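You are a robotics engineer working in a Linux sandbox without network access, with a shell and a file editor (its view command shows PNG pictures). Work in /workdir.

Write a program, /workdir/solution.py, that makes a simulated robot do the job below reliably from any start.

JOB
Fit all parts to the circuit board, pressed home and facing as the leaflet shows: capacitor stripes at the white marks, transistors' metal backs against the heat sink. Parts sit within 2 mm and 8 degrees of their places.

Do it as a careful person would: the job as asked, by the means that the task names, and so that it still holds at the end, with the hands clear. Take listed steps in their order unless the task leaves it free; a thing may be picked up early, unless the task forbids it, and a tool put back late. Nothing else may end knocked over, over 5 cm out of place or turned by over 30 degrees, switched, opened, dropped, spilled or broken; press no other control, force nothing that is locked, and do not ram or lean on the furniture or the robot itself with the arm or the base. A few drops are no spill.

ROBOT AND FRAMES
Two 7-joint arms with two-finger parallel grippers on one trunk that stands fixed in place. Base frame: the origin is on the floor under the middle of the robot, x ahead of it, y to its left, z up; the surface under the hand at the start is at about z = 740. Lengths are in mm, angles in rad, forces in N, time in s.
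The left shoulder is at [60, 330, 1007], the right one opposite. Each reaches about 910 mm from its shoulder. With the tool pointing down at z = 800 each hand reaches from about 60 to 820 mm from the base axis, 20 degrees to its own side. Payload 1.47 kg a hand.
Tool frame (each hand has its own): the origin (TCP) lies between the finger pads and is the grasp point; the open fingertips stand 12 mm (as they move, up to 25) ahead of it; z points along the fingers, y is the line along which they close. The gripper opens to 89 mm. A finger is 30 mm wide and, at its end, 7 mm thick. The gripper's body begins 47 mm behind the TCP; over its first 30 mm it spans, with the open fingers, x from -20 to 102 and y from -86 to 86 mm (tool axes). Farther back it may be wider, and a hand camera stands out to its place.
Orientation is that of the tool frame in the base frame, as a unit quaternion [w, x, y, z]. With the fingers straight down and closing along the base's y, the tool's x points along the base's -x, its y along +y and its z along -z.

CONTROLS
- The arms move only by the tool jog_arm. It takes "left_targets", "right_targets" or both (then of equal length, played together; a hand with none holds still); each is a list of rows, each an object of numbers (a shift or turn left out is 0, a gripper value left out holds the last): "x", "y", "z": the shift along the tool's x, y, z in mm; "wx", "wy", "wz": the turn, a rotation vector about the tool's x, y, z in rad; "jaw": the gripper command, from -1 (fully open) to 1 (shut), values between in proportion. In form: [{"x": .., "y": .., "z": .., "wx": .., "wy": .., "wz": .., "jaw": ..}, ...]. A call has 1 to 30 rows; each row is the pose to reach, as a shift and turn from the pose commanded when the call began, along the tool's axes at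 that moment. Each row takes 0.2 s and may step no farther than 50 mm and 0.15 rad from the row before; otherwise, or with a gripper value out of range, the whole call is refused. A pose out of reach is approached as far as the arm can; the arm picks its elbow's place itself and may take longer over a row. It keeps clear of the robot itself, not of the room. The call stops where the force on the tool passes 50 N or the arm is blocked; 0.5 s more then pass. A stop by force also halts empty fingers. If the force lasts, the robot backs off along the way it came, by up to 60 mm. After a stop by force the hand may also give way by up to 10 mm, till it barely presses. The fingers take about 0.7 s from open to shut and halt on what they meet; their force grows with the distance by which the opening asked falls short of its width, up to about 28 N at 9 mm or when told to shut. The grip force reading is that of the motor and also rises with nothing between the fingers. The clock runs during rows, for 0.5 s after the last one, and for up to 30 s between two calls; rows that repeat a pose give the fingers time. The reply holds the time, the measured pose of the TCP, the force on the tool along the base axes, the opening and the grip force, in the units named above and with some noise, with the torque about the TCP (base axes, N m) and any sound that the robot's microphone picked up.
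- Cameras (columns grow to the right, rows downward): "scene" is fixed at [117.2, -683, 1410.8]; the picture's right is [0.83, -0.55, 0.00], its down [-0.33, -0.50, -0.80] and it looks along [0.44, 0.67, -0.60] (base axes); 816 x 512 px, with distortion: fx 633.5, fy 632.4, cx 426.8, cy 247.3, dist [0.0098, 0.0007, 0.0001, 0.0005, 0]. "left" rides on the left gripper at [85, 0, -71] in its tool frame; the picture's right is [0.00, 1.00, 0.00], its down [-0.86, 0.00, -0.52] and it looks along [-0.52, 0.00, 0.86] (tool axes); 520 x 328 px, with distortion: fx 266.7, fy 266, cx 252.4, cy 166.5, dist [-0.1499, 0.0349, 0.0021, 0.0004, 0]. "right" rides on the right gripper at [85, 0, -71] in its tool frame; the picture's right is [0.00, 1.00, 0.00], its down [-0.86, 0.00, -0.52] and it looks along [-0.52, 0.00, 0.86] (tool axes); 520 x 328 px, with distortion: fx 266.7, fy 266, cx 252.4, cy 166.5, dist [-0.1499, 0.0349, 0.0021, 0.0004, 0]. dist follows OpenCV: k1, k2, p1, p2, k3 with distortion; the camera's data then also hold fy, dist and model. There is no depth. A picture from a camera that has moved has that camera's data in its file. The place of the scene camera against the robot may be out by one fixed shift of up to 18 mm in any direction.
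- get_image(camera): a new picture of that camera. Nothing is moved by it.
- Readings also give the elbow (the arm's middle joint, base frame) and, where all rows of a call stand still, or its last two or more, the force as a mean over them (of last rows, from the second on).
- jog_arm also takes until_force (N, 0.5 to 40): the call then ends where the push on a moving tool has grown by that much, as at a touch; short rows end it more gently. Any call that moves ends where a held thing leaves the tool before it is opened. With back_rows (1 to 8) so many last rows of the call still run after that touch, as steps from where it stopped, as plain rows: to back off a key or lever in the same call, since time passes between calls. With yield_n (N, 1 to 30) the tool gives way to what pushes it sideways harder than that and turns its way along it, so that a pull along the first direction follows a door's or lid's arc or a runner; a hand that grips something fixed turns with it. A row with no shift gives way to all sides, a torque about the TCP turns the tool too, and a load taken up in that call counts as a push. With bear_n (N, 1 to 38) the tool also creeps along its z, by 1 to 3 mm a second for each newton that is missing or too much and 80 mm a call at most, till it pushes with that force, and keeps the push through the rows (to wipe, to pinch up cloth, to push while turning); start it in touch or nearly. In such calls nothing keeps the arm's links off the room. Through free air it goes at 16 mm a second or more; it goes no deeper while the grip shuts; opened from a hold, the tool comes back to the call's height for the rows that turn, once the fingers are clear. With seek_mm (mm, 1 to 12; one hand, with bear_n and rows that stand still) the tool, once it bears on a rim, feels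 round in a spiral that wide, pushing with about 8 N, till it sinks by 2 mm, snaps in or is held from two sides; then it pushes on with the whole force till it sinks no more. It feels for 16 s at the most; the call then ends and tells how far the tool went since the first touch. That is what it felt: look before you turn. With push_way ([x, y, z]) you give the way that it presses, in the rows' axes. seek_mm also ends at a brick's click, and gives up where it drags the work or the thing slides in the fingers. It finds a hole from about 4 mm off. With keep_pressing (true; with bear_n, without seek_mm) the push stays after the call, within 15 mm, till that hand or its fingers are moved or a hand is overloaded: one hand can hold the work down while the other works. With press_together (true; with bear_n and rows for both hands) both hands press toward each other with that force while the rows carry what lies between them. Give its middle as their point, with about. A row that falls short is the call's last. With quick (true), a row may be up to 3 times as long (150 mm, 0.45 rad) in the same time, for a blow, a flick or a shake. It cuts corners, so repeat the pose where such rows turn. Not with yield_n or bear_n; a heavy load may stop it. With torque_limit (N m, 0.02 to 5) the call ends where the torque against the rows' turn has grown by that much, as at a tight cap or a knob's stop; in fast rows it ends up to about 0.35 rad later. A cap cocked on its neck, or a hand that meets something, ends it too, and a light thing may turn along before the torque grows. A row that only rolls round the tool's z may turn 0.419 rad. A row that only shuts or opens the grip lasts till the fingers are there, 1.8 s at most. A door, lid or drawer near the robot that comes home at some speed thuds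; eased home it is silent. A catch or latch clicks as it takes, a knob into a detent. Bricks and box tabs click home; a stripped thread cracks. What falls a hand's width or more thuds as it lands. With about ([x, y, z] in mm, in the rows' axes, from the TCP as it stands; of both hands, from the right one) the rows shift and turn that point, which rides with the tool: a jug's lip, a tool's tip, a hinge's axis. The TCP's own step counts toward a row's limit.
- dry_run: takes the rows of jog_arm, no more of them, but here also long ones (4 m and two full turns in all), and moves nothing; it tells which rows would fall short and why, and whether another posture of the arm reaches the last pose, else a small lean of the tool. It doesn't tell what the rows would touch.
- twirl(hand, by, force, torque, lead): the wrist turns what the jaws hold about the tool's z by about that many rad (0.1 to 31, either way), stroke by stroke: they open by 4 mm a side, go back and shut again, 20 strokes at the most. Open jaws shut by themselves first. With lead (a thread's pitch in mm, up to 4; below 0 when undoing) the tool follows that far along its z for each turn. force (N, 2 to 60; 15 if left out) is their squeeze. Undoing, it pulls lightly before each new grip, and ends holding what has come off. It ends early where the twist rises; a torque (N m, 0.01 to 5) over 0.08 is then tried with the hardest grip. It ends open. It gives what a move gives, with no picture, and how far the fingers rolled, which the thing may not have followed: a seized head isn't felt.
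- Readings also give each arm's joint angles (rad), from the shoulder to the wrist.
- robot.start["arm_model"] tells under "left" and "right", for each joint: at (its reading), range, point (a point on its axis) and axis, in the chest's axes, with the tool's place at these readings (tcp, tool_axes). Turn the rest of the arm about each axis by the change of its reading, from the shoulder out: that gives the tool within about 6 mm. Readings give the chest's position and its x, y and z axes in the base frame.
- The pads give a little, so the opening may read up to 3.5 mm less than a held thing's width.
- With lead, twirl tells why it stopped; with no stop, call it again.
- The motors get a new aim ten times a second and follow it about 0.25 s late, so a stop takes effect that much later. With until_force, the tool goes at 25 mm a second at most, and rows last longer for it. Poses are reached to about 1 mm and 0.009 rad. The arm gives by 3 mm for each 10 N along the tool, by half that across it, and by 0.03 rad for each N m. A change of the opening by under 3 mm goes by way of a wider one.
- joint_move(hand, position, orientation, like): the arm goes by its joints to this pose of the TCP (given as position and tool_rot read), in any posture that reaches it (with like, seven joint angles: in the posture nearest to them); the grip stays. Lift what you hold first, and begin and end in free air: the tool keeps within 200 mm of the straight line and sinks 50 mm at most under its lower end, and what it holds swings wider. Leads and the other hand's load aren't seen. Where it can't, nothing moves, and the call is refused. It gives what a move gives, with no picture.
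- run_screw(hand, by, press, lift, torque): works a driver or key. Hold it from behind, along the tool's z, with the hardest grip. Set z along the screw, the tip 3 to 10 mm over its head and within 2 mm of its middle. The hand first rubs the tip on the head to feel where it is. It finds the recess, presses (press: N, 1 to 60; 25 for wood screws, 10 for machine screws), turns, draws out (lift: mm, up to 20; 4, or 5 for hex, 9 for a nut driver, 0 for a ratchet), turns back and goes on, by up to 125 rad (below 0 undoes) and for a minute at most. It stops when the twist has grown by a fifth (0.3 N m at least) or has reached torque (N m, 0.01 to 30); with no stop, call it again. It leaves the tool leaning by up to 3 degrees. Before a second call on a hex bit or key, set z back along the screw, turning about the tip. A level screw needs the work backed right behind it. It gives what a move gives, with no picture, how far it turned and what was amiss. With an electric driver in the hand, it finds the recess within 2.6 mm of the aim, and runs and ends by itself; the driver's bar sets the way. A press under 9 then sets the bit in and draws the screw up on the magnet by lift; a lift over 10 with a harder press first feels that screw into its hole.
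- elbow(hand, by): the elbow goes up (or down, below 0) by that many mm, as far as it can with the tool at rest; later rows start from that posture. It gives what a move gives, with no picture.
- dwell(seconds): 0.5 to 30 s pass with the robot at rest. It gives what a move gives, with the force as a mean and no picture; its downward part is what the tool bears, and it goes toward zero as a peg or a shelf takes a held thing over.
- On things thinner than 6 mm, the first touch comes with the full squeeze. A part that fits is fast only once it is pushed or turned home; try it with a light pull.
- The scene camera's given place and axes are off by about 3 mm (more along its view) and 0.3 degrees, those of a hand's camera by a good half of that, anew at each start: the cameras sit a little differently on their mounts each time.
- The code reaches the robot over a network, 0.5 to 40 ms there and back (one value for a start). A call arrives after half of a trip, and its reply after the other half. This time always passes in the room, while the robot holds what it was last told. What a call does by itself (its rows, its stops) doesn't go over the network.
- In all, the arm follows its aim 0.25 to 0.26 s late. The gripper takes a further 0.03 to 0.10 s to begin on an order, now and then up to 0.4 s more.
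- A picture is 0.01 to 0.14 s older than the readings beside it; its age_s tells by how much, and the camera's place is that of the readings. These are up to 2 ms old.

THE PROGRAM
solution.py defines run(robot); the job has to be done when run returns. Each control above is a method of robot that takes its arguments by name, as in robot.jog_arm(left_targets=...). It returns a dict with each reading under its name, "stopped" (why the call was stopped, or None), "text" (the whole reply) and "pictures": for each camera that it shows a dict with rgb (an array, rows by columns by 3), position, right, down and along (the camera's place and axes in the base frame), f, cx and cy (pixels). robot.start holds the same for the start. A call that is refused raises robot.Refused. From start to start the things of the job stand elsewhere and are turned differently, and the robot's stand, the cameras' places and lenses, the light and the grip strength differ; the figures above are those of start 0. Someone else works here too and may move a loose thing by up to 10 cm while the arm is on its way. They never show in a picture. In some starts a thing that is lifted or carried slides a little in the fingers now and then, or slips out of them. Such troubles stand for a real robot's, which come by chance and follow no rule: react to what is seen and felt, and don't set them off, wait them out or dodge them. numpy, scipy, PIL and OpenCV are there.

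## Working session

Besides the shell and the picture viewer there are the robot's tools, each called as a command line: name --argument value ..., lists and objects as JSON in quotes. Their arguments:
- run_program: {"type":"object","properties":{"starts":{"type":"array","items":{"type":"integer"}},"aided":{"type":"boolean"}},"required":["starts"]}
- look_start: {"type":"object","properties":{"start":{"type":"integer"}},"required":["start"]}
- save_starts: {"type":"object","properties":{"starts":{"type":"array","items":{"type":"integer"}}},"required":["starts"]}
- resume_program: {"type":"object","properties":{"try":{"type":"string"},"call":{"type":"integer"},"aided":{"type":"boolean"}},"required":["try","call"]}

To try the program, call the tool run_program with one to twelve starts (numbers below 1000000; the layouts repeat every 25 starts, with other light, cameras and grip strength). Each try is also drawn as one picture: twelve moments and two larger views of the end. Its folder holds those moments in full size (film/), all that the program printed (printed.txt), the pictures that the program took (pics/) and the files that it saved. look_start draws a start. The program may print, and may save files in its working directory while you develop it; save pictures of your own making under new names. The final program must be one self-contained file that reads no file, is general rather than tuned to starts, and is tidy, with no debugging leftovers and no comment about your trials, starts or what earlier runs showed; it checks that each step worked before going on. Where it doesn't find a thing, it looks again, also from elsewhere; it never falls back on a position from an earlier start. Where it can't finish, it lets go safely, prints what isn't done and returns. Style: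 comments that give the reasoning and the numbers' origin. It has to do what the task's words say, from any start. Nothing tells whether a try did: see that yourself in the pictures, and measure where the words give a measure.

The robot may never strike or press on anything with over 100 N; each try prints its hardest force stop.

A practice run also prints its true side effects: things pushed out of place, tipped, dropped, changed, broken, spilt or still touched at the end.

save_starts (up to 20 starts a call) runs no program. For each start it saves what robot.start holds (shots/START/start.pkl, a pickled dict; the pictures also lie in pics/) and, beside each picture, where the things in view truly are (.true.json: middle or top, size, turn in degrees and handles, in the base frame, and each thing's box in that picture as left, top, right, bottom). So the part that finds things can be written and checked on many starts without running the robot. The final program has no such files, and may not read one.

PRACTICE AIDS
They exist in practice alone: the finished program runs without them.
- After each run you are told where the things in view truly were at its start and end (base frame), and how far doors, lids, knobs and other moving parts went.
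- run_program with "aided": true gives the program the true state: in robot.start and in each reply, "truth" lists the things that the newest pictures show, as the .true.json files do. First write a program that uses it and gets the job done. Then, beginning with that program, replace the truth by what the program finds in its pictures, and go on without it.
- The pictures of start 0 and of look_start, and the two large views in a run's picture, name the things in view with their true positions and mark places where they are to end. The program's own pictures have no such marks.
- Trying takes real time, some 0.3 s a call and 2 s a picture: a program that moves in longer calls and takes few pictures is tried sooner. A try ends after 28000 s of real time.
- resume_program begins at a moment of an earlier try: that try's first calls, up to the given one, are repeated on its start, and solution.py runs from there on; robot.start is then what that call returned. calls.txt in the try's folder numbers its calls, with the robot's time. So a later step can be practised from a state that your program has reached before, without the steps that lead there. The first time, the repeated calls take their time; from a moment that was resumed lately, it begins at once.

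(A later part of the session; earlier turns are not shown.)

```bash
cd /workdir && cat src/m2*.py src/m3*.py
```

```text
# ---------------------------------------------------------------- the parts
# A part's frame has its origin where it meets the board (or its socket), and the board's
# axes when it faces as the leaflet shows.

class Prism:
    """A convex outline (anticlockwise, in the two axes after axis) drawn out along axis."""

    def __init__(self, outline, axis, span, stuff, edges=True):
        self.stuff = stuff
        low, high = (np.roll(np.c_[np.full(len(outline), s), outline], axis, 1) for s in span)
        n = len(outline)
        self.corners = np.r_[low, high]
        self.faces = [np.array([low[k - 1], low[k], high[k], high[k - 1]]) for k in range(n)] + [low[::-1], high]
        self.normals = np.array([unit(np.cross(f[1] - f[0], f[2] - f[1])) for f in self.faces])
        self.offsets = np.array([f[0] @ m for f, m in zip(self.faces, self.normals)])
        m = self.normals
        self.edges = [e for k in range(n) for e in ((low[k - 1], low[k], m[k], m[n]),
                                                    (high[k - 1], high[k], m[k], m[n + 1]),
                                                    (low[k], high[k], m[k], m[(k + 1) % n])) if edges]

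    def depth(self, points):
        """How deep points lie inside."""
        return (self.offsets - points @ self.normals.T).min(-1)


def block(x, y, z, stuff, edges=True):
    return Prism([(x[0], y[0]), (x[1], y[0]), (x[1], y[1]), (x[0], y[1])], 2, z, stuff, edges)


def rod(centre, radius, axis, span, stuff, sides=24):
    return Prism(centre + radius * compass(np.arange(sides) * 2 * np.pi / sides)[:, :2], axis, span, stuff)


def about(middle, size):
    return middle - size / 2, middle + size / 2


def pins(ys, length, thick=1.1, wide=1.1, top=0):
    return [block(about(0, thick), about(y, wide), (-length, top), PIN) for y in ys]


def even_fractions(n):
    """n points spread evenly over the unit square (the R2 sequence)."""
    return (0.5 + np.arange(n)[:, None] * [0.7548776662, 0.5698402910]) % 1


AROUND = compass(2.399963 * np.arange(200), np.arcsin(np.linspace(-0.995, 0.995, 200)))  # even directions
CUBE_TURNS = Rotation.create_group("O").as_matrix()
HALF_TURNS = np.array([np.eye(3), turn(np.pi * X), turn(np.pi * Y), turn(np.pi * Z)])


class Kind:
    """A kind of part: its looks, its bulk, where the pads may take it and where it belongs.

    boxes: its bulk. holds: (closing axis, width, box that the pads may press on, extra cost).
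    lookalikes: turns about its middle that leave the outline much the same.
    either_way: it may also be fitted turned by half a turn.
    back: the material of a broad face, which may be nearly all that shows of it.
    """

    def __init__(self, name, prisms, boxes, holds, homes, lookalikes, either_way=False, back=None, spacing=1.0):
        self.name, self.prisms, self.boxes, self.holds = name, prisms, np.array(boxes), holds
        self.homes = [shift(p) for p in homes]
        self.round = len(holds) > 6  # the pads may take it from any side
        self.ways = [np.eye(4), pose(turn(np.pi * Z))] if either_way else [np.eye(4)]
        self.corners = np.concatenate([p.corners for p in prisms])
        self.pin_length, self.height = -self.corners[:, 2].min(), self.corners[:, 2].max()
        self.middle = self.boxes[0, :3, 3]
        self.radius = norm(self.corners - self.middle, axis=1).max()
        self.lookalikes = shift(self.middle) @ pose(lookalikes) @ shift(-self.middle)
        self.materials = sorted({p.stuff for p in prisms})
        self.sample_faces(spacing)
        self.sample_edges(1.3 * spacing)
        main = np.bincount(self.layers, self.areas).argmax()  # the material that shows most
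        self.boxes[:, 3, 3] = self.stuff = self.materials[main]
        self.looks = [main] + ([self.materials.index(back)] if back else [])

    def buried(self, points, own, depth):
        return np.any([p.depth(points) > depth for p in self.prisms if p is not own], 0)

    def sample_faces(self, spacing):
        """Points spread over the outer surface, and a few of them for quick searches."""
        rows = []
        for prism in self.prisms:
            for face, normal in zip(prism.faces, prism.normals):
                a, b = face[1:-1] - face[0], face[2:] - face[0]
                areas = np.cumsum(norm(np.cross(a, b), axis=1)) / 2
                n = int(np.ceil(areas[-1] / spacing ** 2))
                k = np.searchsorted(areas, (np.arange(n) + 0.5) / n * areas[-1])
                f = even_fractions(n)
                f = np.where(f.sum(1, keepdims=True) > 1, 1 - f, f)
                points = face[0] + f[:, :1] * a[k] + f[:, 1:] * b[k]
                points = points[~self.buried(points + 0.02 * normal, prism, 0)]
                rest = *normal, areas[-1] / n, self.materials.index(prism.stuff)
                rows.append(np.c_[points, np.tile(rest, (len(points), 1))])
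        rows = np.concatenate(rows)
        self.points, self.normals, self.areas, self.layers = rows[:, :3], rows[:, 3:6], rows[:, 6], rows[:, 7].astype(int)
        # Pins and marks tell which way a part faces, so they get more than their share of weight and points.
        self.areas *= np.clip((np.bincount(self.layers, self.areas) / self.areas.sum()) ** -0.5 / 2.5, 1, 5)[self.layers]
        density = np.bincount(self.layers, self.areas)[self.layers] ** -0.5
        total = np.cumsum(self.areas * density)
        self.few = np.searchsorted(total, (np.arange(400) + 0.5) / 400 * total[-1])
        self.few_areas = np.float32([np.maximum(self.normals[self.few] @ d, 0) * total[-1] / 400 / density[self.few]
                                     * ~self.hidden(self.points[self.few], 200 * d) for d in AROUND])

    def sample_edges(self, spacing):
        """Points on the edges: place, direction, the two faces' normals and the length they stand for."""
        rows = []
        for prism in (p for p in self.prisms if p.edges):
            own = []
            for a, b, m1, m2 in prism.edges:
                n = int(np.ceil(norm(b - a) / spacing))
                own += [np.r_[a + (k + 0.5) / n * (b - a), unit(b - a), m1, m2, norm(b - a) / n]
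                        for k in range(n) if norm(b - a) > 0.7]
            own = np.array(own)
            # An edge that runs over another prism is buried just outside both of its faces.
            sunk = self.buried(own[:, :3] + 0.1 * (own[:, 6:9] + own[:, 9:12]), prism, 0)
            rows.append(own[~sunk])
        self.edges = np.concatenate(rows)

    def hidden(self, points, eye):
        """Which of its points the part itself hides from an eye (all in its own frame)."""
        hidden = np.zeros(len(points), bool)
        for prism in (p for p in self.prisms if np.ptp(p.corners, axis=0).min() > 1.2):
            start = prism.normals @ points.T - prism.offsets[:, None] + 0.15
            end = (prism.normals @ eye - prism.offsets + 0.15)[:, None]
            t = start / (start - end + 1e-9)
            enter = np.where(start > 0, np.where(end < 0, t, 2), 0).max(0)
            hidden |= enter < np.where((start <= 0) & (end > 0), t, 1).min(0)
        return hidden


def hold(axis, x, y, z, extra=0.0):
    bulk = box(x, y, z)
    return np.eye(3)[axis], 2 * bulk[3, axis], bulk, extra


def transistor():
    body = (-2.5, 2.5), (-8, 8), (3.5, 24.5)
    prisms = [block(*body, BLACK), block((2, 2.6), (-6.8, 6.8), (4.7, 24.3), METAL)] + pins((-5.45, 0, 5.45), 8.5, 0.6, 1.2, 3.5)
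    # Pads on its flat faces keep to the upper half, so that some of the body shows beside them.
    holds = [hold(0, *body[:2], (12.5, 24.5)), hold(1, *body, 0.5)]
    return Kind("transistor", prisms, [box(*body), box((-0.5, 0.5), (-6, 6), (-8.5, 3.5))], holds,
                [(38.35, y, 0) for y in (54, 18, -18, -54)], HALF_TURNS, back=METAL, spacing=0.7)


def heat_sink():
    body = (-9.7, 9.7), (-74.7, 74.7), (0, 37.6)
    fins = block((-6, 9.75), (-72.7, 72.7), (-0.05, 37.65), FINS, edges=False)
    return Kind("heat sink", [block(*body, GOLD), fins] + pins((-64, 64), 8, 2.6, 2.6),
                [box(*body)] + [box((-1.5, 1.5), about(y, 3), (-8, 0)) for y in (-64, 64)],
                [hold(0, *body), hold(2, *body)], [(52, 0, 0)], HALF_TURNS, back=GOLD, spacing=2.0)


def capacitor():
    stripe = 12.6 * compass(rad(np.linspace(57, 123, 5)))[:, :2]
    prisms = [rod((0, 0), 12.5, 2, (0, 32), BLUE), rod((0, 0), 10.3, 2, (31.5, 32.1), WHITE),
              Prism(stripe, 2, (1.5, 31), WHITE), block((-4.3, 4.3), (8, 12.5), (31.5, 32.3), WHITE)] + pins((-5, 5), 6)
    # Three slabs stand for the round can.
    slabs = [placed(pose(turn(rad(a) * Z)), box((-12.5, 12.5), (-6, 6), (0, 32))[None])[0] for a in (0, 60, 120)]
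    holds = [(compass(a), 25, placed(pose(turn(a * Z)), box((-12.5, 12.5), (-1, 1), (1, 31))[None])[0], 0)
             for a in rad(np.arange(0, 180, 15))]
    spins = turn(rad(np.arange(0, 360, 20))[:, None] * Z)
    return Kind("capacitor", prisms, slabs + [box((-0.7, 0.7), (-5.7, 5.7), (-6, 0))], holds,
                [(-2, y, 0) for y in (80, 40, 0)], np.r_[spins, turn(np.pi * X) @ spins])


def relay():
    body = (-13.7, 13.7), (-13.7, 13.7), (0, 24.5)
    blades = [block(about(8, 0.8), about(0, 6.3), (-9.5, 0), PIN)] + [
        block(about(x, 6.3), about(y, 0.8), (-9.5, 0), PIN) for x, y in ((-1.2, 8.5), (-1.2, -8.5), (-7.5, 0))]
    text = [block((0.8, 4.6), (-7.5, 7.5), (24, 24.55), PRINT, False), block((-4.6, -0.8), (-10.5, 10.5), (24, 24.55), PRINT, False)]
    return Kind("relay", [block(*body, BLACK)] + blades + text, [box(*body), box((-11, 8.5), (-9, 9), (-9.5, 0))],
                [hold(0, *body), hold(1, *body), hold(2, (-9, 8), (-8, 8), (-9.5, 24.5), 4)], [(-2, -82, 10.5)], CUBE_TURNS)


def choke():
    foot = (-8, 8), (-13, 13), (0, 2.5)
    prisms = [rod((0, 15.7), 12.6, 0, (-5, 5), COPPER),
              block(*foot, BLACK)] + pins((-8, 8), 6, 1.3, 1.3)
    ring = [placed(pose(turn(rad(a) * X), 15.7 * Z), box((-6.5, 6.5), (-13, 13), (-6.2, 6.2))[None])[0] for a in (0, 60, 120)]
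    holds = [hold(0, (-6.3, 6.3), (-8, 8), (8, 25.5)), hold(1, (-5, 5), (-13, 13), (0, 17))]
    return Kind("choke", prisms, ring + [box(*foot), box((-0.7, 0.7), (-8.7, 8.7), (-6, 0))], holds,
                [(-2, -40, 0)], turn(rad(np.arange(0, 360, 30))[:, None] * X), either_way=True)


def terminal():
    body = (-7, 7), (-13, 13), (0, 18)
    prisms = ([Prism([(0, -7), (11, -7), (18, -4), (18, 7), (0, 7)], 1, (-13, 13), GREEN)] + pins((-6.5, 6.5), 6, 1.2, 1.2)
              + [block((-7.1, -6.5), about(y, 7), (2.5, 9.5), BLACK) for y in (-6.5, 6.5)]
              + [rod((1.5, y), 3, 2, (17.5, 19), METAL, 12) for y in (-6.5, 6.5)])
    holds = [hold(0, (-7, 7), (-13, 13), (0, 11)), hold(1, (-6, 7), (-13, 13), (0, 18)), hold(2, (-1, 1), (-7, 7), (-6, 19), 5)]
    return Kind("terminal", prisms, [box(*body), box((-0.7, 0.7), (-7.2, 7.2), (-6, 0))], holds,
                [(-52, y, 0) for y in (84, 48)], CUBE_TURNS[abs(CUBE_TURNS[:, 1, 1]) > 0.5])


def fuse(name, stuff, y):
    body = (-4.3, 4.3), (-14.5, 14.5), (0, 21)
    prisms = ([block((-3.6, 3.6), (-14.5, 14.5), (0, 18), stuff), block((-4.4, 4.4), (-14.5, 14.5), (18, 21), stuff)]
              + pins((-8.25, 8.25), 9, 0.8, 8))
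    return Kind(name, prisms, [box(*body), box((-0.5, 0.5), (-12.3, 12.3), (-9, 0))],
                [hold(0, *body), hold(1, *body), hold(2, (-0.5, 0.5), (-12, 12), (-9, 21), 4)],
                [(-50, y, 10.5)], CUBE_TURNS[CUBE_TURNS[:, 0, 0] > 0.5], either_way=True)


def logic_card():
    sheet = (-0.8, 0.8), (-18, 18), (0, 26)
    header, chip = ((-2.5, 2.5), (-17, 17), (0, 3)), ((-3.3, -0.5), (-7, 7), (8.3, 22.3))
    tabs = [block((-0.8, 0.8), y, (-7, 0), GOLD) for y in ((-15, -6.2), (-1.1, 15))]
    pads = [block((-1.1, -0.5), about(y, 4.4), about(z, 2.4), GILT, False) for y in (-12.7, 12.7) for z in (8.2, 13, 17.8, 22.6)]
    return Kind("logic card", [block(*sheet, RED), block(*header, BLACK), block(*chip, BLACK)] + tabs + pads,
                [box(*sheet), box(*header), box(*chip), box((-0.8, 0.8), (-15, 15), (-7, 0))],
                [hold(0, *sheet), hold(1, *sheet, 0.5)], [(-50, 2, 8.5)], HALF_TURNS)


def kinds_in_order():
    """The kinds of parts in the order of the leaflet's steps."""
    return [transistor(), heat_sink(), capacitor(), relay(), choke(), terminal(),
            fuse("yellow fuse", YELLOW, -83), fuse("orange fuse", ORANGE, -44), logic_card()]


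class Part:
    """One part, where it was last seen."""

    def __init__(self, kind, T):
        self.kind, self.pose = kind, T
        self.home = None  # its place on the board, once it is fitted
        self.lead = 0.0  # how sure it is which way it faces
        self.failed_grasps, self.setbacks = [], 0

    @property
    def fitted(self):
        return self.home is not None

    @property
    def middle(self):
        return apply(self.pose, self.kind.middle)

    def boxes(self):
        return placed(self.pose, self.kind.boxes)


# ---------------------------------------------------------------- pictures

class Picture:
    """A hand camera's picture, with the hands as they stood when it was taken."""

    def __init__(self, shot, arm):
        self.arm, self.shot, self.rgb = arm, shot, shot["rgb"]
        axes = Rotation.from_matrix(np.c_[shot["right"], shot["down"], shot["along"]])
        self.reported = pose(axes.as_matrix(), shot["position"])
        self.hands = np.concatenate([placed(arm.tool, hand_boxes(arm.width)[:FINGER_BOXES]),
                                     placed(arm.other.tool, hand_boxes(arm.other.width))])

    @property
    def eye(self):
        return inv(self.arm.base) @ self.reported @ self.arm.mount

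    def project(self, points, eye=None):
        """Pixels of points, by OpenCV's lens model; far outside for what is out of view."""
        eye = self.eye if eye is None else eye
        c = (points - eye[:3, 3]) @ eye[:3, :3]
        depth = np.maximum(c[..., 2], 1e-3)
        x, y = c[..., 0] / depth, c[..., 1] / depth
        r = np.minimum(x * x + y * y, 3)
        s = self.shot
        k1, k2, p1, p2, k3 = s["dist"]
        g = 1 + r * (k1 + r * (k2 + r * k3))
        u = s["cx"] + s["f"] * (x * g + 2 * p1 * x * y + p2 * (r + 2 * x * x))
        v = s["cy"] + s["fy"] * (y * g + p1 * (r + 2 * y * y) + 2 * p2 * x * y)
        return np.where(r[..., None] < 3, np.stack([u, v], -1), -1000)

    def sample(self, points, how=cv2.INTER_CUBIC):
        """The colours at a grid of points, and which of the points are in the picture."""
        at = self.project(points).astype(np.float32)
        inside = ((at > 1) & (at < np.array(self.rgb.shape[1::-1]) - 2)).all(-1)
        return cv2.remap(self.rgb, at, None, how, borderMode=cv2.BORDER_REPLICATE), inside

    def in_sight(self, points, boxes=()):
        """Which points are in the picture and hidden neither by a hand nor by these boxes."""
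        flat, eye = points.reshape(-1, 3), self.eye[:3, 3]
        depth, _ = cast(eye, unit(flat - eye), [*self.hands, *boxes])
        at = self.project(flat)
        inside = ((at > 1) & (at < np.array(self.rgb.shape[1::-1]) - 2)).all(-1)
        return (inside & (depth > norm(flat - eye, axis=1))).reshape(points.shape[:-1])


def level_grid(centre, xs, ys):
    """Points of a level plane: rows go along y, columns along x."""
    return np.asarray(centre, float) + xs[None, :, None] * X + ys[:, None, None] * Y


def colour_features(rgb):
    """Log brightness, and the logs of red and blue against green, which shade leaves alone.

    The 10 grey levels added keep the grain of dark pixels from looking like colour.
    """
    log = np.log(np.asarray(rgb, np.float32) + 10)
    return np.stack([log.mean(-1), log[..., 0] - log[..., 1], log[..., 2] - log[..., 1]], -1)


def rough_board_poses(picture):
    """Poses of the green patches that have the bare board's size, 130 x 210, nearest first."""
    xs, ys = np.arange(200, 1000, 2.0), np.arange(-500, 500, 2.0)
    rgb, inside = picture.sample(level_grid((0, 0, 0), xs, ys), cv2.INTER_LINEAR)
    f = colour_features(rgb)
    green = (inside & (f[..., 1] < -0.15) & (f[..., 2] < -0.04)).astype(np.uint8)
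    green = cv2.morphologyEx(green, cv2.MORPH_CLOSE, np.ones((3, 3), np.uint8))
    green = cv2.morphologyEx(green, cv2.MORPH_OPEN, np.ones((3, 3), np.uint8))
    found = []
    for outline in cv2.findContours(green, cv2.RETR_EXTERNAL, cv2.CHAIN_APPROX_SIMPLE)[0]:
        (i, j), sides, degrees = cv2.minAreaRect(outline)
        if abs(2 * np.sort(sides) - [130, 210]).max() < 30:
            yaw = rad((degrees + 45) % 90 - 45)
            found.append(pose(turn(yaw * Z), (xs[0] + 2 * i, ys[0] + 2 * j, 0)))
    return sorted(found, key=lambda T: T[0, 3])


def ring_pattern_shift(picture, reach=16):
    """Where the pattern of all rings lies against its expected place, to half a mm."""
    steps = np.arange(-115, 115, 0.5)
    grey = picture.sample(level_grid((0, 0, 0), steps, steps))[0][..., ::2].mean(2).astype(np.uint8)
    bright = np.clip(grey.astype(np.float32) - cv2.medianBlur(grey, 21), 0, 40)
    pattern = np.zeros_like(bright)
    for x, y, r in RINGS:
        d = np.hypot(steps[None] - x, steps[:, None] - y) / r
        pattern += np.select([d < 0.5, d < 1, d < 1.4], [-1, 1, -0.5]).astype(np.float32)
    m = 2 * reach
    i, j = cv2.minMaxLoc(cv2.matchTemplate(bright, pattern[m:-m, m:-m], cv2.TM_CCORR))[3]
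    return np.array([i - m, j - m, 0]) / 2


def find_rings(picture, offset, reach):
    """Indices and pixels of the rings that are seen within reach of their expected places."""
    step, indices, pixels = 0.125, [], []
    for k in np.flatnonzero(picture.in_sight(RING_POINTS + offset)):
        r, centre = RINGS[k, 2], RING_POINTS[k] + offset
        near, wide = np.arange(-r - 0.5, r + 0.51, step), np.arange(-r - 0.5 - reach, r + 0.51 + reach, step)
        d = np.hypot(*np.meshgrid(near, near))
        ring = cv2.GaussianBlur((0.25 + 0.75 * (d < r) - (d < r / 2)).astype(np.float32), (0, 0), 0.3 / step)
        grey = picture.sample(level_grid(centre, wide, wide))[0][..., ::2].mean(2, dtype=np.float32)
        match = cv2.matchTemplate(grey, ring, cv2.TM_CCOEFF_NORMED)
        _, best, _, (i, j) = cv2.minMaxLoc(match)
        if best > 0.65 and 0 < min(i, j) and max(i, j) < len(match) - 1:
            di, dj = ((a - c) / (2 * (a + c - 2 * best) - 1e-9)
                      for a, _, c in (match[j, i - 1:i + 2], match[j - 1:j + 2, i]))
            indices.append(k)
            pixels.append(picture.project(centre + np.array([i + di, j + dj, 0]) * step - reach * (X + Y)))
    return np.array(indices, int), np.array(pixels).reshape(-1, 2)


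def calibrate(arm, pictures):
    """Fits the camera's place on its mount and the board's pose to the rings in the pictures.

    Returns the number of pictures that agree with the result. Angles are scaled by the
    200 mm viewing distance, so that all ten unknowns are in mm. A roll of the camera looks
    much like a turn of the board; by the task it is under 0.2 degrees, so it is held small.
    """
    base, stiffness = arm.base, np.repeat([0.05, 0.4, 2.0], [4, 3, 3])

    def poses(x):
        return base @ pose(turn(x[3] / 200 * Z), x[:3]), pose(turn(x[7:] / 200), x[4:7])

    def errors(x):
        b, m = poses(x)
        return [p.project(RING_POINTS[k], inv(b) @ p.reported @ m) - at for p, k, at in seen]

    def residuals(x):
        return np.r_[np.concatenate(errors(x)).ravel() * weights, stiffness * x]

    x, seen = np.zeros(10), []
    for reach in (2.0, 1.5):
        seen = [(p, *find_rings(p, ring_pattern_shift(p) if reach == 2 else 0, reach)) for p in pictures]
        seen = [s for s in seen if len(s[1]) >= 6]
        if not seen:
            return 0
        weights = 1.0
        for _ in range(4):
            x = gauss_newton(residuals, x, 2)
            weights = 1 / np.hypot(1, np.concatenate(errors(x)).ravel() / 0.5)
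        arm.set_frames(*poses(x))
    return sum(np.median(norm(e, axis=1)) < 0.8 for e in errors(x))


def find_leaflet(pictures):
    """The pose of the leaflet's foot: pale paper just inside its outline, wood just outside."""
    foot, side = np.linspace(-200, 200, 21), np.linspace(15, 120, 8)
    inner = [(0, y, 5) for y in foot] + [(0, s * 205, z) for s in (1, -1) for z in side]
    outer = [(0, y, -6) for y in foot] + [(0, s * 217, z) for s in (1, -1) for z in side]
    points = np.array(inner + outer) @ LEAFLET_LEAN.T
    signs = np.repeat([1.0, -1.0], len(inner))
    maps = []
    for p in pictures:
        f = colour_features(cv2.blur(p.rgb, (3, 3)))
        paper = np.clip((0.3 - abs(f[..., 1]) - abs(f[..., 2])) / 0.1, -1, 1)
        maps.append(paper * (f[..., 0] > np.median(f[..., 0]) - 0.6))  # the dark fingers say nothing

    def poses(x):
        return pose(turn(x[:, 2:] / 200 * Z), np.c_[x[:, :2], np.full(len(x), TABLE)])

    def score(x):
        at = apply(poses(x), points)
        return sum(cv2.remap(m, p.project(at).astype(np.float32), None, cv2.INTER_LINEAR) @ signs
                   for p, m in zip(pictures, maps))

    x = RANDOM.uniform((140, -300, -70), (400, 300, 70), (4000, 3))
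    for spread in (25, 12, 6, 3, 1.5):
        best = x[np.argsort(-score(x))[:30]]
        x = np.r_[best, np.repeat(best, 15, 0) + RANDOM.normal(0, spread, (450, 3)) * (0.5, 2, 0.7)]
    scores = score(x)
    return poses(x)[scores.argmax()], scores.max() / len(points)


def colour_balance(pictures):
    """How a camera's colours are off, from the pink foam pads, which are large and plain."""
    steps = np.arange(-80, 81, 10.0)
    points = np.concatenate([level_grid(pad, steps, steps) for pad in FOAM_PADS])
    pink = np.concatenate([p.sample(points)[0][p.in_sight(points)] for p in pictures])
    return np.median(colour_features(pink), 0) - (5.05, 0.34, 0.05)
```

```bash
cd /workdir && cat src/m4*.py
```

```text
# ---------------------------------------------------------------- fitting models to pictures

# How each material looks, fitted to pictures of parts in known poses; all in hundredths.
# First how often it shows fine bright detail. Then its colours in light, in shade and where
# it mirrors the bench, each as: share, the three colour features, the spread in brightness
# and the spread in the other two.
COLOURS = {
    UNKNOWN: (30, "60 480 3 -3 50 10, 40 440 0 -10 80 70"),
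    FINGER: (10, "100 370 2 0 35 8"),
    WOOD: (4, "86 465 19 -30 25 5, 12 404 20 -29 41 6, 2 375 29 -43 32 7"),
    MAT: (4, "95 462 -20 13 24 4, 4 384 -19 13 27 6, 1 421 9 6 55 12"),
    FOAM: (4, "93 493 35 5 23 4, 6 410 35 5 27 6, 1 406 5 10 38 9"),
    PCB: (16, "47 425 -76 -47 20 8, 31 438 -52 -38 24 8, 22 482 -22 -21 33 10"),
    STEEL: (4, "88 499 0 -2 34 5, 7 456 -12 8 27 6, 5 425 -31 -21 44 16"),
    BLACK: (19, "61 386 3 -3 46 8, 16 402 30 3 56 6, 10 362 21 -17 48 21, 8 376 -38 -33 48 15, 5 390 -17 12 46 5"),
    METAL: (40, "42 458 36 2 24 4, 28 471 -3 -9 42 9, 15 429 -31 -29 40 9, 10 406 -59 -43 29 10, 5 478 20 0 24 6"),
    WHITE: (29, "76 503 1 1 29 6, 17 439 4 -7 32 19, 7 452 -6 21 31 9"),
    BLUE: (17, "35 417 -23 54 22 9, 30 408 -1 37 38 13, 23 444 6 12 43 16, 12 359 -65 36 37 28"),
    GREEN: (21, "46 441 -69 -50 29 8, 33 435 -46 -36 47 10, 11 436 -23 -21 47 14, 10 368 -73 -50 27 14"),
    RED: (11, "37 409 94 11 36 6, 27 410 77 7 35 7, 20 420 55 1 51 9, 16 459 31 -3 47 11"),
    YELLOW: (21, "40 472 15 -113 26 9, 25 463 15 -77 39 10, 22 472 9 -30 54 14, 13 423 17 -150 42 13"),
    ORANGE: (16, "44 454 57 -63 21 8, 24 445 46 -38 39 9, 21 423 61 -91 35 11, 11 467 23 -11 50 12"),
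    COPPER: (61, "56 435 31 -67 31 15, 35 375 48 -67 37 21, 9 413 18 -17 43 17"),
    GOLD: (9, "58 461 25 -84 23 5, 15 457 21 -67 34 7, 14 441 34 -48 28 19, 9 393 19 -98 26 24, 4 527 7 -46 19 11"),
    FINS: (76, "37 444 23 -63 33 8, 24 392 33 -90 32 12, 22 350 42 -127 26 16, 17 441 24 -39 49 17"),
    PRINT: (89, "94 452 1 -3 44 4, 6 403 4 -6 45 14"),
    PIN: (51, "53 470 2 -4 49 7, 28 467 12 -12 28 11, 13 435 -1 -17 33 24, 6 397 -12 -8 41 32"),
    GILT: (77, "55 448 28 -21 27 7, 26 408 59 -11 28 13, 18 394 21 -10 35 11"),
}
DETAIL = np.float32([COLOURS[stuff][0] / 100 for stuff in sorted(COLOURS)])
COLOUR_LOW, COLOUR_STEP, COLOUR_BINS = np.array([2.3, -1.6, -2.4]), np.array([0.15, 0.05, 0.05]), (23, 68, 76)


def colour_tables():
    """For each material, how likely each bin of colour features is."""
    f = COLOUR_LOW + COLOUR_STEP * (np.indices(COLOUR_BINS).reshape(3, -1).T + 0.5)
    tables = np.zeros((len(COLOURS), len(f)), np.float32)
    for stuff, (_, rows) in COLOURS.items():
        for share, *mean, shade, hue in np.array([row.split() for row in rows.split(",")], float) / 100:
            tables[stuff] += share / (shade * hue ** 2) * np.exp(-(((f - mean) / (shade, hue, hue)) ** 2).sum(1) / 2)
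    return tables


LIKELIHOOD = colour_tables()


class View:
    """A picture round one place, as an ideal camera aimed at it would see it.

    boxes are the known things, which hide a part or are its background. Poses are reckoned
    in frame; for a part in the fingers that is the holder's tool frame.
    """

    def __init__(self, picture, centre, radius, boxes, frame=np.eye(4), zoom=1.25, other_arm=False):
        eye = picture.eye
        place, distance = eye[:3, 3], norm(centre - eye[:3, 3])
        camera = pose(facing(centre - place, eye[:3, 0]), place)
        self.camera = inv(frame) @ camera
        self.drift = frame[:3, :3].T * other_arm  # how an error between the arms' frames would move it
        self.focal = zoom * picture.shot["f"]
        self.half = int(self.focal * min(1.0, radius / distance))
        steps = np.arange(-self.half, self.half + 1) / self.focal
        rays = unit(level_grid(Z, steps, steps))
        slant, rays = np.float32(rays[..., 2]), np.float32(rays @ camera[:3, :3].T)
        rgb, inside = picture.sample(place + rays)
        self.rgb = cv2.GaussianBlur(np.float32(rgb), (0, 0), 0.6)
        self.features = colour_features(rgb) - picture.arm.balance
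        bins = ((self.features - COLOUR_LOW) / COLOUR_STEP).astype(int)
        self.bins = np.ravel_multi_index(bins.reshape(-1, 3).T, COLOUR_BINS, mode="clip")
        # Bright detail under 4.5 mm wide: print, fins and pins. Steps between plain areas don't count.
        size = 2 * int(2.25 * self.focal / distance + 0.5) + 1
        fine = cv2.morphologyEx(cv2.GaussianBlur(np.float32(self.features[..., 0]), (0, 0), 0.6),
                                cv2.MORPH_TOPHAT, np.ones((size, size), np.uint8))
        self.detail = np.clip(cv2.dilate(fine, np.ones((3, 3), np.uint8)).ravel() / 0.2 - 0.5, 0, 1)
        # One ray serves four pixels, to save time.
        reach, stuff = (a.reshape(self.half + 1, -1).repeat(2, 0).repeat(2, 1)[1:, 1:]
                        for a in cast(place, rays[::2, ::2].reshape(-1, 3), [*picture.hands, *boxes]))
        self.depth, self.stuff = reach * slant * inside, stuff.ravel()
        self.nearest = cv2.erode(self.depth, np.ones((5, 5), np.uint8))
        # The sides and feet of the bench's steps lie in deep shade, so black means nothing there.
        points = (place + rays * reach[..., None]).reshape(-1, 3)
        crevice = support(points, RIMS) > points[:, 2] + 1
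        self.background = (0.75 * self.likelihood(self.stuff) + crevice * self.likelihood(BLACK) + 0.002
                           + 0.25 * self.likelihood(np.c_[[UNKNOWN, WOOD, MAT, FOAM]]).mean(0))
        self.cache = {}

    def likelihood(self, stuff):
        return LIKELIHOOD[stuff, self.bins] * (1 - DETAIL[stuff] + (2 * DETAIL[stuff] - 1) * self.detail)

    def evidence(self, kind):
        """Per material and pixel, the log odds of the part against the background (about -3 to 3)."""
        if kind not in self.cache:
            own = self.likelihood(np.c_[kind.materials])
            self.cache = {kind: np.float32(np.log(own / (self.background + 0.05 * own.sum(0)) + 0.04))}
        return self.cache[kind]

    def project(self, points, T):
        """Columns, rows and depths of a part's points, for a pose or a stack of poses."""
        M = np.float32(inv(self.camera) @ T)
        c = M[..., :3, :3] @ np.float32(points.T) + M[..., :3, 3:]
        scale = self.focal / np.maximum(c[..., 2, :], 1)
        return c[..., 0, :] * scale + self.half, c[..., 1, :] * scale + self.half, c[..., 2, :]

    def pixel(self, u, v):
        size = 2 * self.half + 1
        return np.clip(v + 0.5, 0, size - 1).astype(np.int32) * size + np.clip(u + 0.5, 0, size - 1).astype(np.int32)

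    def eye_from(self, T):
        """The camera's place in the part's frame."""
        return ((self.camera[:3, 3] - T[..., :3, 3])[..., None, :] @ T[..., :3, :3])[..., 0, :]


def quick_scores(kind, T, views):
    """For a stack of poses, the colour evidence summed over the area that the part would cover."""
    total = np.zeros(len(T))
    for view, k in itertools.product(views, range(0, len(T), 400)):
        some = T[k:k + 400]
        u, v, depth = view.project(kind.points[kind.few], some)
        at = view.pixel(u, v)
        odds = view.evidence(kind).ravel()[at + kind.layers[kind.few] * view.depth.size]
        areas = kind.few_areas[((view.eye_from(some) - kind.middle) @ AROUND.T).argmax(1)]
        total[k:k + 400] += (odds * areas * (depth < view.depth.ravel()[at] + 3)).sum(1)
    return total / len(views)


def jiggle(kind, T, by_mm, by_rad):
    """The poses, each shifted and turned about the part's middle at random."""
    middle = apply(T, kind.middle)
    spin = RANDOM.normal(0, by_rad, middle.shape)
    spin[:, [0, 2]] *= min(1, 25 / kind.radius)  # a long part's ends would swing far
    R = T[:, :3, :3] @ turn(spin)
    return pose(R, middle + RANDOM.normal(0, by_mm, middle.shape) - R @ kind.middle)


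def climb(kind, T, score, schedule):
    """Improves each pose by random steps; schedule rows are (poses kept, step in mm, step in rad)."""
    value = score(T)
    for keep, by_mm, by_rad in schedule:
        order = np.argsort(-value)[:keep]
        T, value = T[order], value[order]
        trial = jiggle(kind, np.repeat(T, 16, 0), by_mm, by_rad).reshape(len(T), 16, 4, 4)
        values = score(trial.reshape(-1, 4, 4)).reshape(len(T), 16)
        better = np.flatnonzero(values.max(1) > value)
        T[better], value[better] = trial[better, values[better].argmax(1)], values[better].max(1)
    return T[np.argsort(-value)]


def difference(kind, A, B):
    """How far the part's corners lie apart at most between two poses that look different."""
    return min(norm(apply(A, kind.corners) - apply(B @ W, kind.corners), axis=1).max() for W in kind.ways)


def visible_edges(kind, T, view):
    """The rows of kind.edges that show in a view: outlines, and creases of over 20 degrees."""
    eye = view.eye_from(T)
    e = kind.edges
    to = eye - e[:, :3]
    a, b = (to * e[:, 6:9]).sum(1) > 0, (to * e[:, 9:12]).sum(1) > 0
    e = e[(a != b) | (a & b & ((e[:, 6:9] * e[:, 9:12]).sum(1) < 0.94))]
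    u, v, depth = view.project(e[:, :3], T)
    e = e[depth < view.nearest.ravel()[view.pixel(u, v)] + 2.5]
    return e[~kind.hidden(e[:, :3], eye)]


def match_edges(edges, T, view, reach):
    """Looks across each edge for a step in colour within reach pixels.

    Returns the points, the way across, how far that way the step lies (mm), how clear it
    is (0 to 1) and the size of a pixel there.
    """
    points = apply(T, edges[:, :3])
    across = unit(np.cross(edges[:, 3:6] @ T[:3, :3].T, points - view.camera[:3, 3]))
    flat = (across @ view.camera[:3, :3])[:, :2]
    n = unit(flat)
    d, line = np.arange(-reach - 1.5, reach + 1.51, 0.5), 0
    for along in (-0.68, 0.68, 0):  # on the heat sink these lie a third of a fin apart, which evens the fins out
        u, v, depth = view.project(edges[:, :3] + along * edges[:, 3:6] * edges[:, 12:], T)
        line += cv2.remap(view.rgb, np.float32(u[:, None] + d * n[:, :1]), np.float32(v[:, None] + d * n[:, 1:]),
                          cv2.INTER_LINEAR, borderMode=cv2.BORDER_REPLICATE) / 3
    step = norm(line[:, 4:] - line[:, :-4], axis=2)
    contrast = (step / (norm(line[:, 4:] + line[:, :-4], axis=2) / 2 + 60))[:, 1:-1]
    before, here, after = step[:, :-2], step[:, 1:-1], step[:, 2:]
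    offset = d[3:-3] + 0.25 * (after - before) / np.maximum(2 * here - before - after, 1e-6)
    clear = contrast ** 2 / (contrast ** 2 + 0.1 ** 2) * (here >= before) * (here > after)
    k = np.arange(len(edges)), (clear * np.exp(-(d[3:-3] / reach) ** 2)).argmax(1)
    size = depth / view.focal * norm(flat, axis=1)
    return points, across, np.clip(offset[k], -reach - 1, reach + 1) * size, clear[k], size


def refine(kind, T, views, reaches=(4, 3, 3, 2, 2, 2), prior=None):
    """Moves a pose till the model's edges lie on the pictures' edges.

    The unknowns are a shift, a turn about the middle, and an offset between the arms' frames,
    which is seen where the holder has turned between pictures. prior(T) may add weighted
    errors that should be 0. Returns the pose and the views, moved by that offset.
    """
    views, drift = [copy.copy(v) for v in views], np.zeros(3)
    for k, reach in enumerate(reaches):
        if k % 3 == 0:
            edges = [visible_edges(kind, T, v) for v in views]
        middle = apply(T, kind.middle)

        def moved(x):
            return shift(middle + x[:3]) @ pose(turn(x[3:6])) @ shift(-middle) @ T

        H = np.diag([0.3] * 3 + [30.0] * 3 + [1.0] * 3)  # damping; the arms' frames agree to about 1 mm
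        g = np.r_[np.zeros(6), -drift]
        for view, e in zip(views, edges):
            if len(e):
                points, across, miss, clear, size = match_edges(e, T, view, reach)
                J = np.c_[across, np.cross(points - middle, across), -across @ view.drift]
                w = 1.5 * e[:, 12] * clear / (1 + (miss / (0.4 * reach * size)) ** 2)
                H += J.T @ (J * w[:, None])
                g += J.T @ (w * miss)
        if prior:
            r = prior(T)
            J = np.array([(prior(moved(1e-4 * e)) - r) / 1e-4 for e in np.eye(9)]).T
            H, g = H + J.T @ J, g - J.T @ r
        x = np.linalg.solve(H, g)
        T, drift = moved(x), drift + x[6:]
        for view in views:
            view.camera = shift(view.drift @ x[6:]) @ view.camera
    return T, views


class Fit:
    """A pose and how well the pictures bear it out.

    colour: the mean log odds over the area in sight. outline: the share of edges that are found.
    quality: over 1 for a part that is there. Black is common in shade, so it is never strong evidence.
    """

    def __init__(self, kind, T, views):
        self.pose, self.views = T, views
        odds, area, found, length = np.zeros((4, len(views)))
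        for i, view in enumerate(views):
            eye = view.eye_from(T)
            w = kind.areas * (unit(eye - kind.points) * kind.normals).sum(1)
            u, v, depth = view.project(kind.points, T)
            at = view.pixel(u, v)
            k = np.flatnonzero((w > 0) & (depth < view.depth.ravel()[at] + 1.5))
            k = k[~kind.hidden(kind.points[k], eye)]
            odds[i], area[i] = view.evidence(kind)[kind.layers[k], at[k]] @ w[k], w[k].sum()
            e = visible_edges(kind, T, view)
            if len(e):
                _, _, miss, clear, size = match_edges(e, T, view, 2)
                found[i], length[i] = e[:, 12] @ (clear * np.exp(-(miss / size / 1.3) ** 2)), e[:, 12].sum()
        self.colours = odds / (area + 20)
        self.colour, self.outline = odds.sum() / (area.sum() + 20), found.sum() / (length.sum() + 10)
        self.quality = self.outline / 0.35 - 0.6 * max(0, (0.6 if kind.stuff == BLACK else 1.3) - self.colour)
        self.score = (odds.sum() + 4 * (found.sum() - 0.3 * length.sum())) / len(views)


SURE = 80.0  # a pose that leads its lookalikes by this score is beyond doubt


def best_fit(kind, T, views, doubt, prior=None):
    """The best pose near one of these, or one of its lookalikes; it also tells its lead over the others.

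    doubt(T) tells how unlikely poses are of themselves, as a share of the part's area.
    """
    fits = []

    def score(S):
        return quick_scores(kind, S, views) - kind.areas.sum() * doubt(S)

    def judge(S, views):
        fit = Fit(kind, S, views)
        fit.score -= kind.areas.sum() * doubt(S[None])[0]
        return fit

    def consider(poses, count):
        starts = []
        for S in poses:
            if len(starts) < count and all(difference(kind, S, other) > 3 for other in starts + [f.pose for f in fits]):
                starts.append(S)
        fits.extend(judge(*refine(kind, S, views, prior=prior)) for S in starts)
        return max(fits, key=lambda f: f.score)

    best = consider(climb(kind, T, score, [(60, 3, 0.2), (40, 2.5, 0.15), (30, 2, 0.12), (20, 1.5, 0.1),
                                           (16, 1, 0.07), (12, 1, 0.06), (8, 0.7, 0.04)]), 4)
    best = consider(climb(kind, best.pose @ kind.lookalikes, score, [(24, 1, 0.05), (12, 0.7, 0.04)]), 3)
    # Turned about where it is, the body scores the same, so that pins and marks alone decide.
    alike = best.pose @ kind.lookalikes
    fits += [judge(S, best.views) for S in alike[np.argsort(-score(alike))[:5]]]
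    fits.append(judge(*refine(kind, max(fits, key=lambda f: f.score).pose, views, prior=prior)))
    best = max(fits, key=lambda f: f.score)
    best.lead = min([best.score - f.score for f in fits if difference(kind, f.pose, best.pose) > 8] + [np.inf])
    return best


def fit_on_bench(kind, centre, views, spread, seeds=()):
    """Fits a part that rests on the bench near centre."""
    outer = kind.points[kind.few[::3]]

    def doubt(T):
        # Nothing floats, and nothing sinks in but pins, into the foam or the board.
        points = apply(T, outer)
        floor = support(points)
        over = points[..., 2] - floor
        sunk = np.where((outer[:, 2] < 0) & (floor > MAT_TOP), 0, -over).max(1)
        return 0.05 * np.maximum(sunk - 2, 0) + 0.01 * np.maximum(over.min(1) - 3, 0)

    # Most parts rest on a face; some lean on an edge of the tray or of a foam pad.
    level = (turn(rad(np.arange(0, 90, 10))[:, None] * Z)[:, None] @ CUBE_TURNS).reshape(-1, 3, 3)
    R = np.r_[level, level, level, Rotation.random(600, RANDOM).as_matrix()]
    if kind.radius > 50:  # the heat sink does not stand on end
        R = np.tile(R[abs(R[:, 2, 1]) < 0.3], (3, 1, 1))
    T = jiggle(kind, pose(R, centre - R @ kind.middle), spread, 0.05)
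    return best_fit(kind, np.concatenate([T] + [np.repeat(S[None], 3, 0) for S in seeds]), views, doubt)


def colour_votes(kinds, pictures, boxes):
    """Places above the bench, and for each kind how clearly the pictures show its colour there."""
    grid = level_grid((0, 0, 0), np.arange(-220, 320, 4.0), np.arange(-540, 540, 4.0)).reshape(-1, 3)
    grid = np.concatenate([grid + (support(grid) + height)[:, None] * Z for height in (4, 11, 18, 24)])
    totals, count = [np.full((len(kind.looks), len(grid)), -0.75) for kind in kinds], 0.5  # unseen is unlikely
    for picture in pictures:
        view = View(picture, apply(picture.eye, 300 * Z), np.inf, boxes, zoom=0.9)
        u, v, depth = view.project(grid, np.eye(4))
        at = view.pixel(u, v)
        weight = (1 < depth) * (depth < view.nearest.ravel()[at] + 3) * (330 / np.maximum(depth, 330)) ** 3
        count = count + weight
        # The fingers, the leaflet's drawings and the room have all sorts of colours.
        gaudy = np.isin(view.stuff, (UNKNOWN, FINGER, WHITE))
        for total, kind in zip(totals, kinds):
            size = int(view.focal / 300 * kind.boxes[0, 3, :3].prod() ** (1 / 3))  # the part's core, from 300 mm
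            for row, odds in zip(total, np.where(gaudy, -1.5, view.evidence(kind)[kind.looks])):
                row += weight * cv2.blur(odds.reshape(view.depth.shape), (size, size)).ravel()[at]
    return grid, [total.max(0) / count for total in totals]


def best_views(pictures, place, radius, boxes, count=4):
    """Views of a place from those pictures that show it largest and from the most different sides."""
    pictures = [p for p in pictures if p.in_sight(place + 12 * AROUND[100::10], boxes).mean() > 0.6]
    rays = np.array([place - p.eye[:3, 3] for p in pictures]).reshape(-1, 3)
    chosen = spread_out(unit(rays), norm(rays, axis=1) / 80, count, enough=0.6)
    return [View(pictures[k], place, radius, boxes) for k in sorted(set(chosen))]


def locate(kind, place, pictures, boxes, spread=3.0, seeds=()):
    """The best fit of a part that rests near a place, or None where no picture shows the place."""
    fit = None
    for _ in range(3):
        views = best_views(pictures, place, kind.radius + 14 + 2 * spread, boxes)
        if not views:
            break
        fit = fit_on_bench(kind, place, views, spread, seeds)
        moved, place, seeds = norm(apply(fit.pose, kind.middle) - place), apply(fit.pose, kind.middle), [fit.pose]
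        # The views may have cut the part off; and the right colour with a poor outline asks for a wider search.
        if fit.colour < -0.5 or moved < 12 and (fit.outline > 0.4 or fit.colour < 0):
            break
        spread = max(spread, 6)
    return fit


def find_parts(wanted, pictures, boxes, least=0.8, blanks=()):
    """Yields parts in pictures of the bench, up to as many as wanted gives for each kind.

    boxes are the known things, blanks places that needn't be tried, least the quality asked for.
    The kinds that are hardest to mistake go first; what they cover is then accounted for.
    """
    found = []

    def known():
        return np.concatenate([boxes] + [part.boxes() for part in found])

    def is_free(kind, T):
        """Whether a part could be there, beside the known things, whose boxes are on the large side."""
        cores = np.array([kind.boxes[:1], kind.boxes[:1]])
        cores[1, 0, 3, :3] = 0
        return (gaps(placed(T, cores), known()) > (-10, 0.5)).all()

    def fits(kind, grid, votes):
        """Fits at the places with the most votes; those that leave some doubt come last."""
        doubtful, rank = [], votes.copy()
        for place in blanks:
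            rank[norm(grid - place, axis=1) < 15] = -np.inf
        tries = wanted[kind] + 6
        while tries > 0:
            near = np.flatnonzero((votes > -1.3) & np.isfinite(rank))
            for part in found:
                off = abs(apply(inv(part.pose), grid[near]) - part.kind.middle) - part.kind.boxes[0, 3, :3]
                near = near[off.max(1) > 4]
            if not len(near):
                break
            place = grid[near[rank[near].argmax()]]
            apart = norm(grid - place, axis=1)
            rank[apart < 18] = -np.inf
            fit = locate(kind, place, pictures, known(), kind.radius / 5)
            tries -= 1 if fit else 0.25
            if fit and fit.quality > 1.2:
                yield fit
            else:  # false votes come in crowds, as from the shadows between fitted parts
                rank[apart < 90] -= 0.6
                doubtful += [fit] if fit and fit.quality > least else []
        yield from sorted(doubtful, key=lambda f: -f.quality)

    for colours in ((FINS, BLUE, GREEN), (YELLOW, ORANGE, RED, COPPER), (BLACK,)):
        kinds = sorted((k for k in wanted if wanted[k] and k.stuff in colours),
                       key=lambda k: (colours.index(k.stuff), -k.radius))
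        grid, votes = colour_votes(kinds, pictures if kinds else [], known())
        for kind, own in zip(kinds, votes):
            for fit in itertools.islice((f for f in fits(kind, grid, own) if is_free(kind, f.pose)), wanted[kind]):
                found.append(Part(kind, fit.pose))
                found[-1].fit = fit
                yield found[-1]
```

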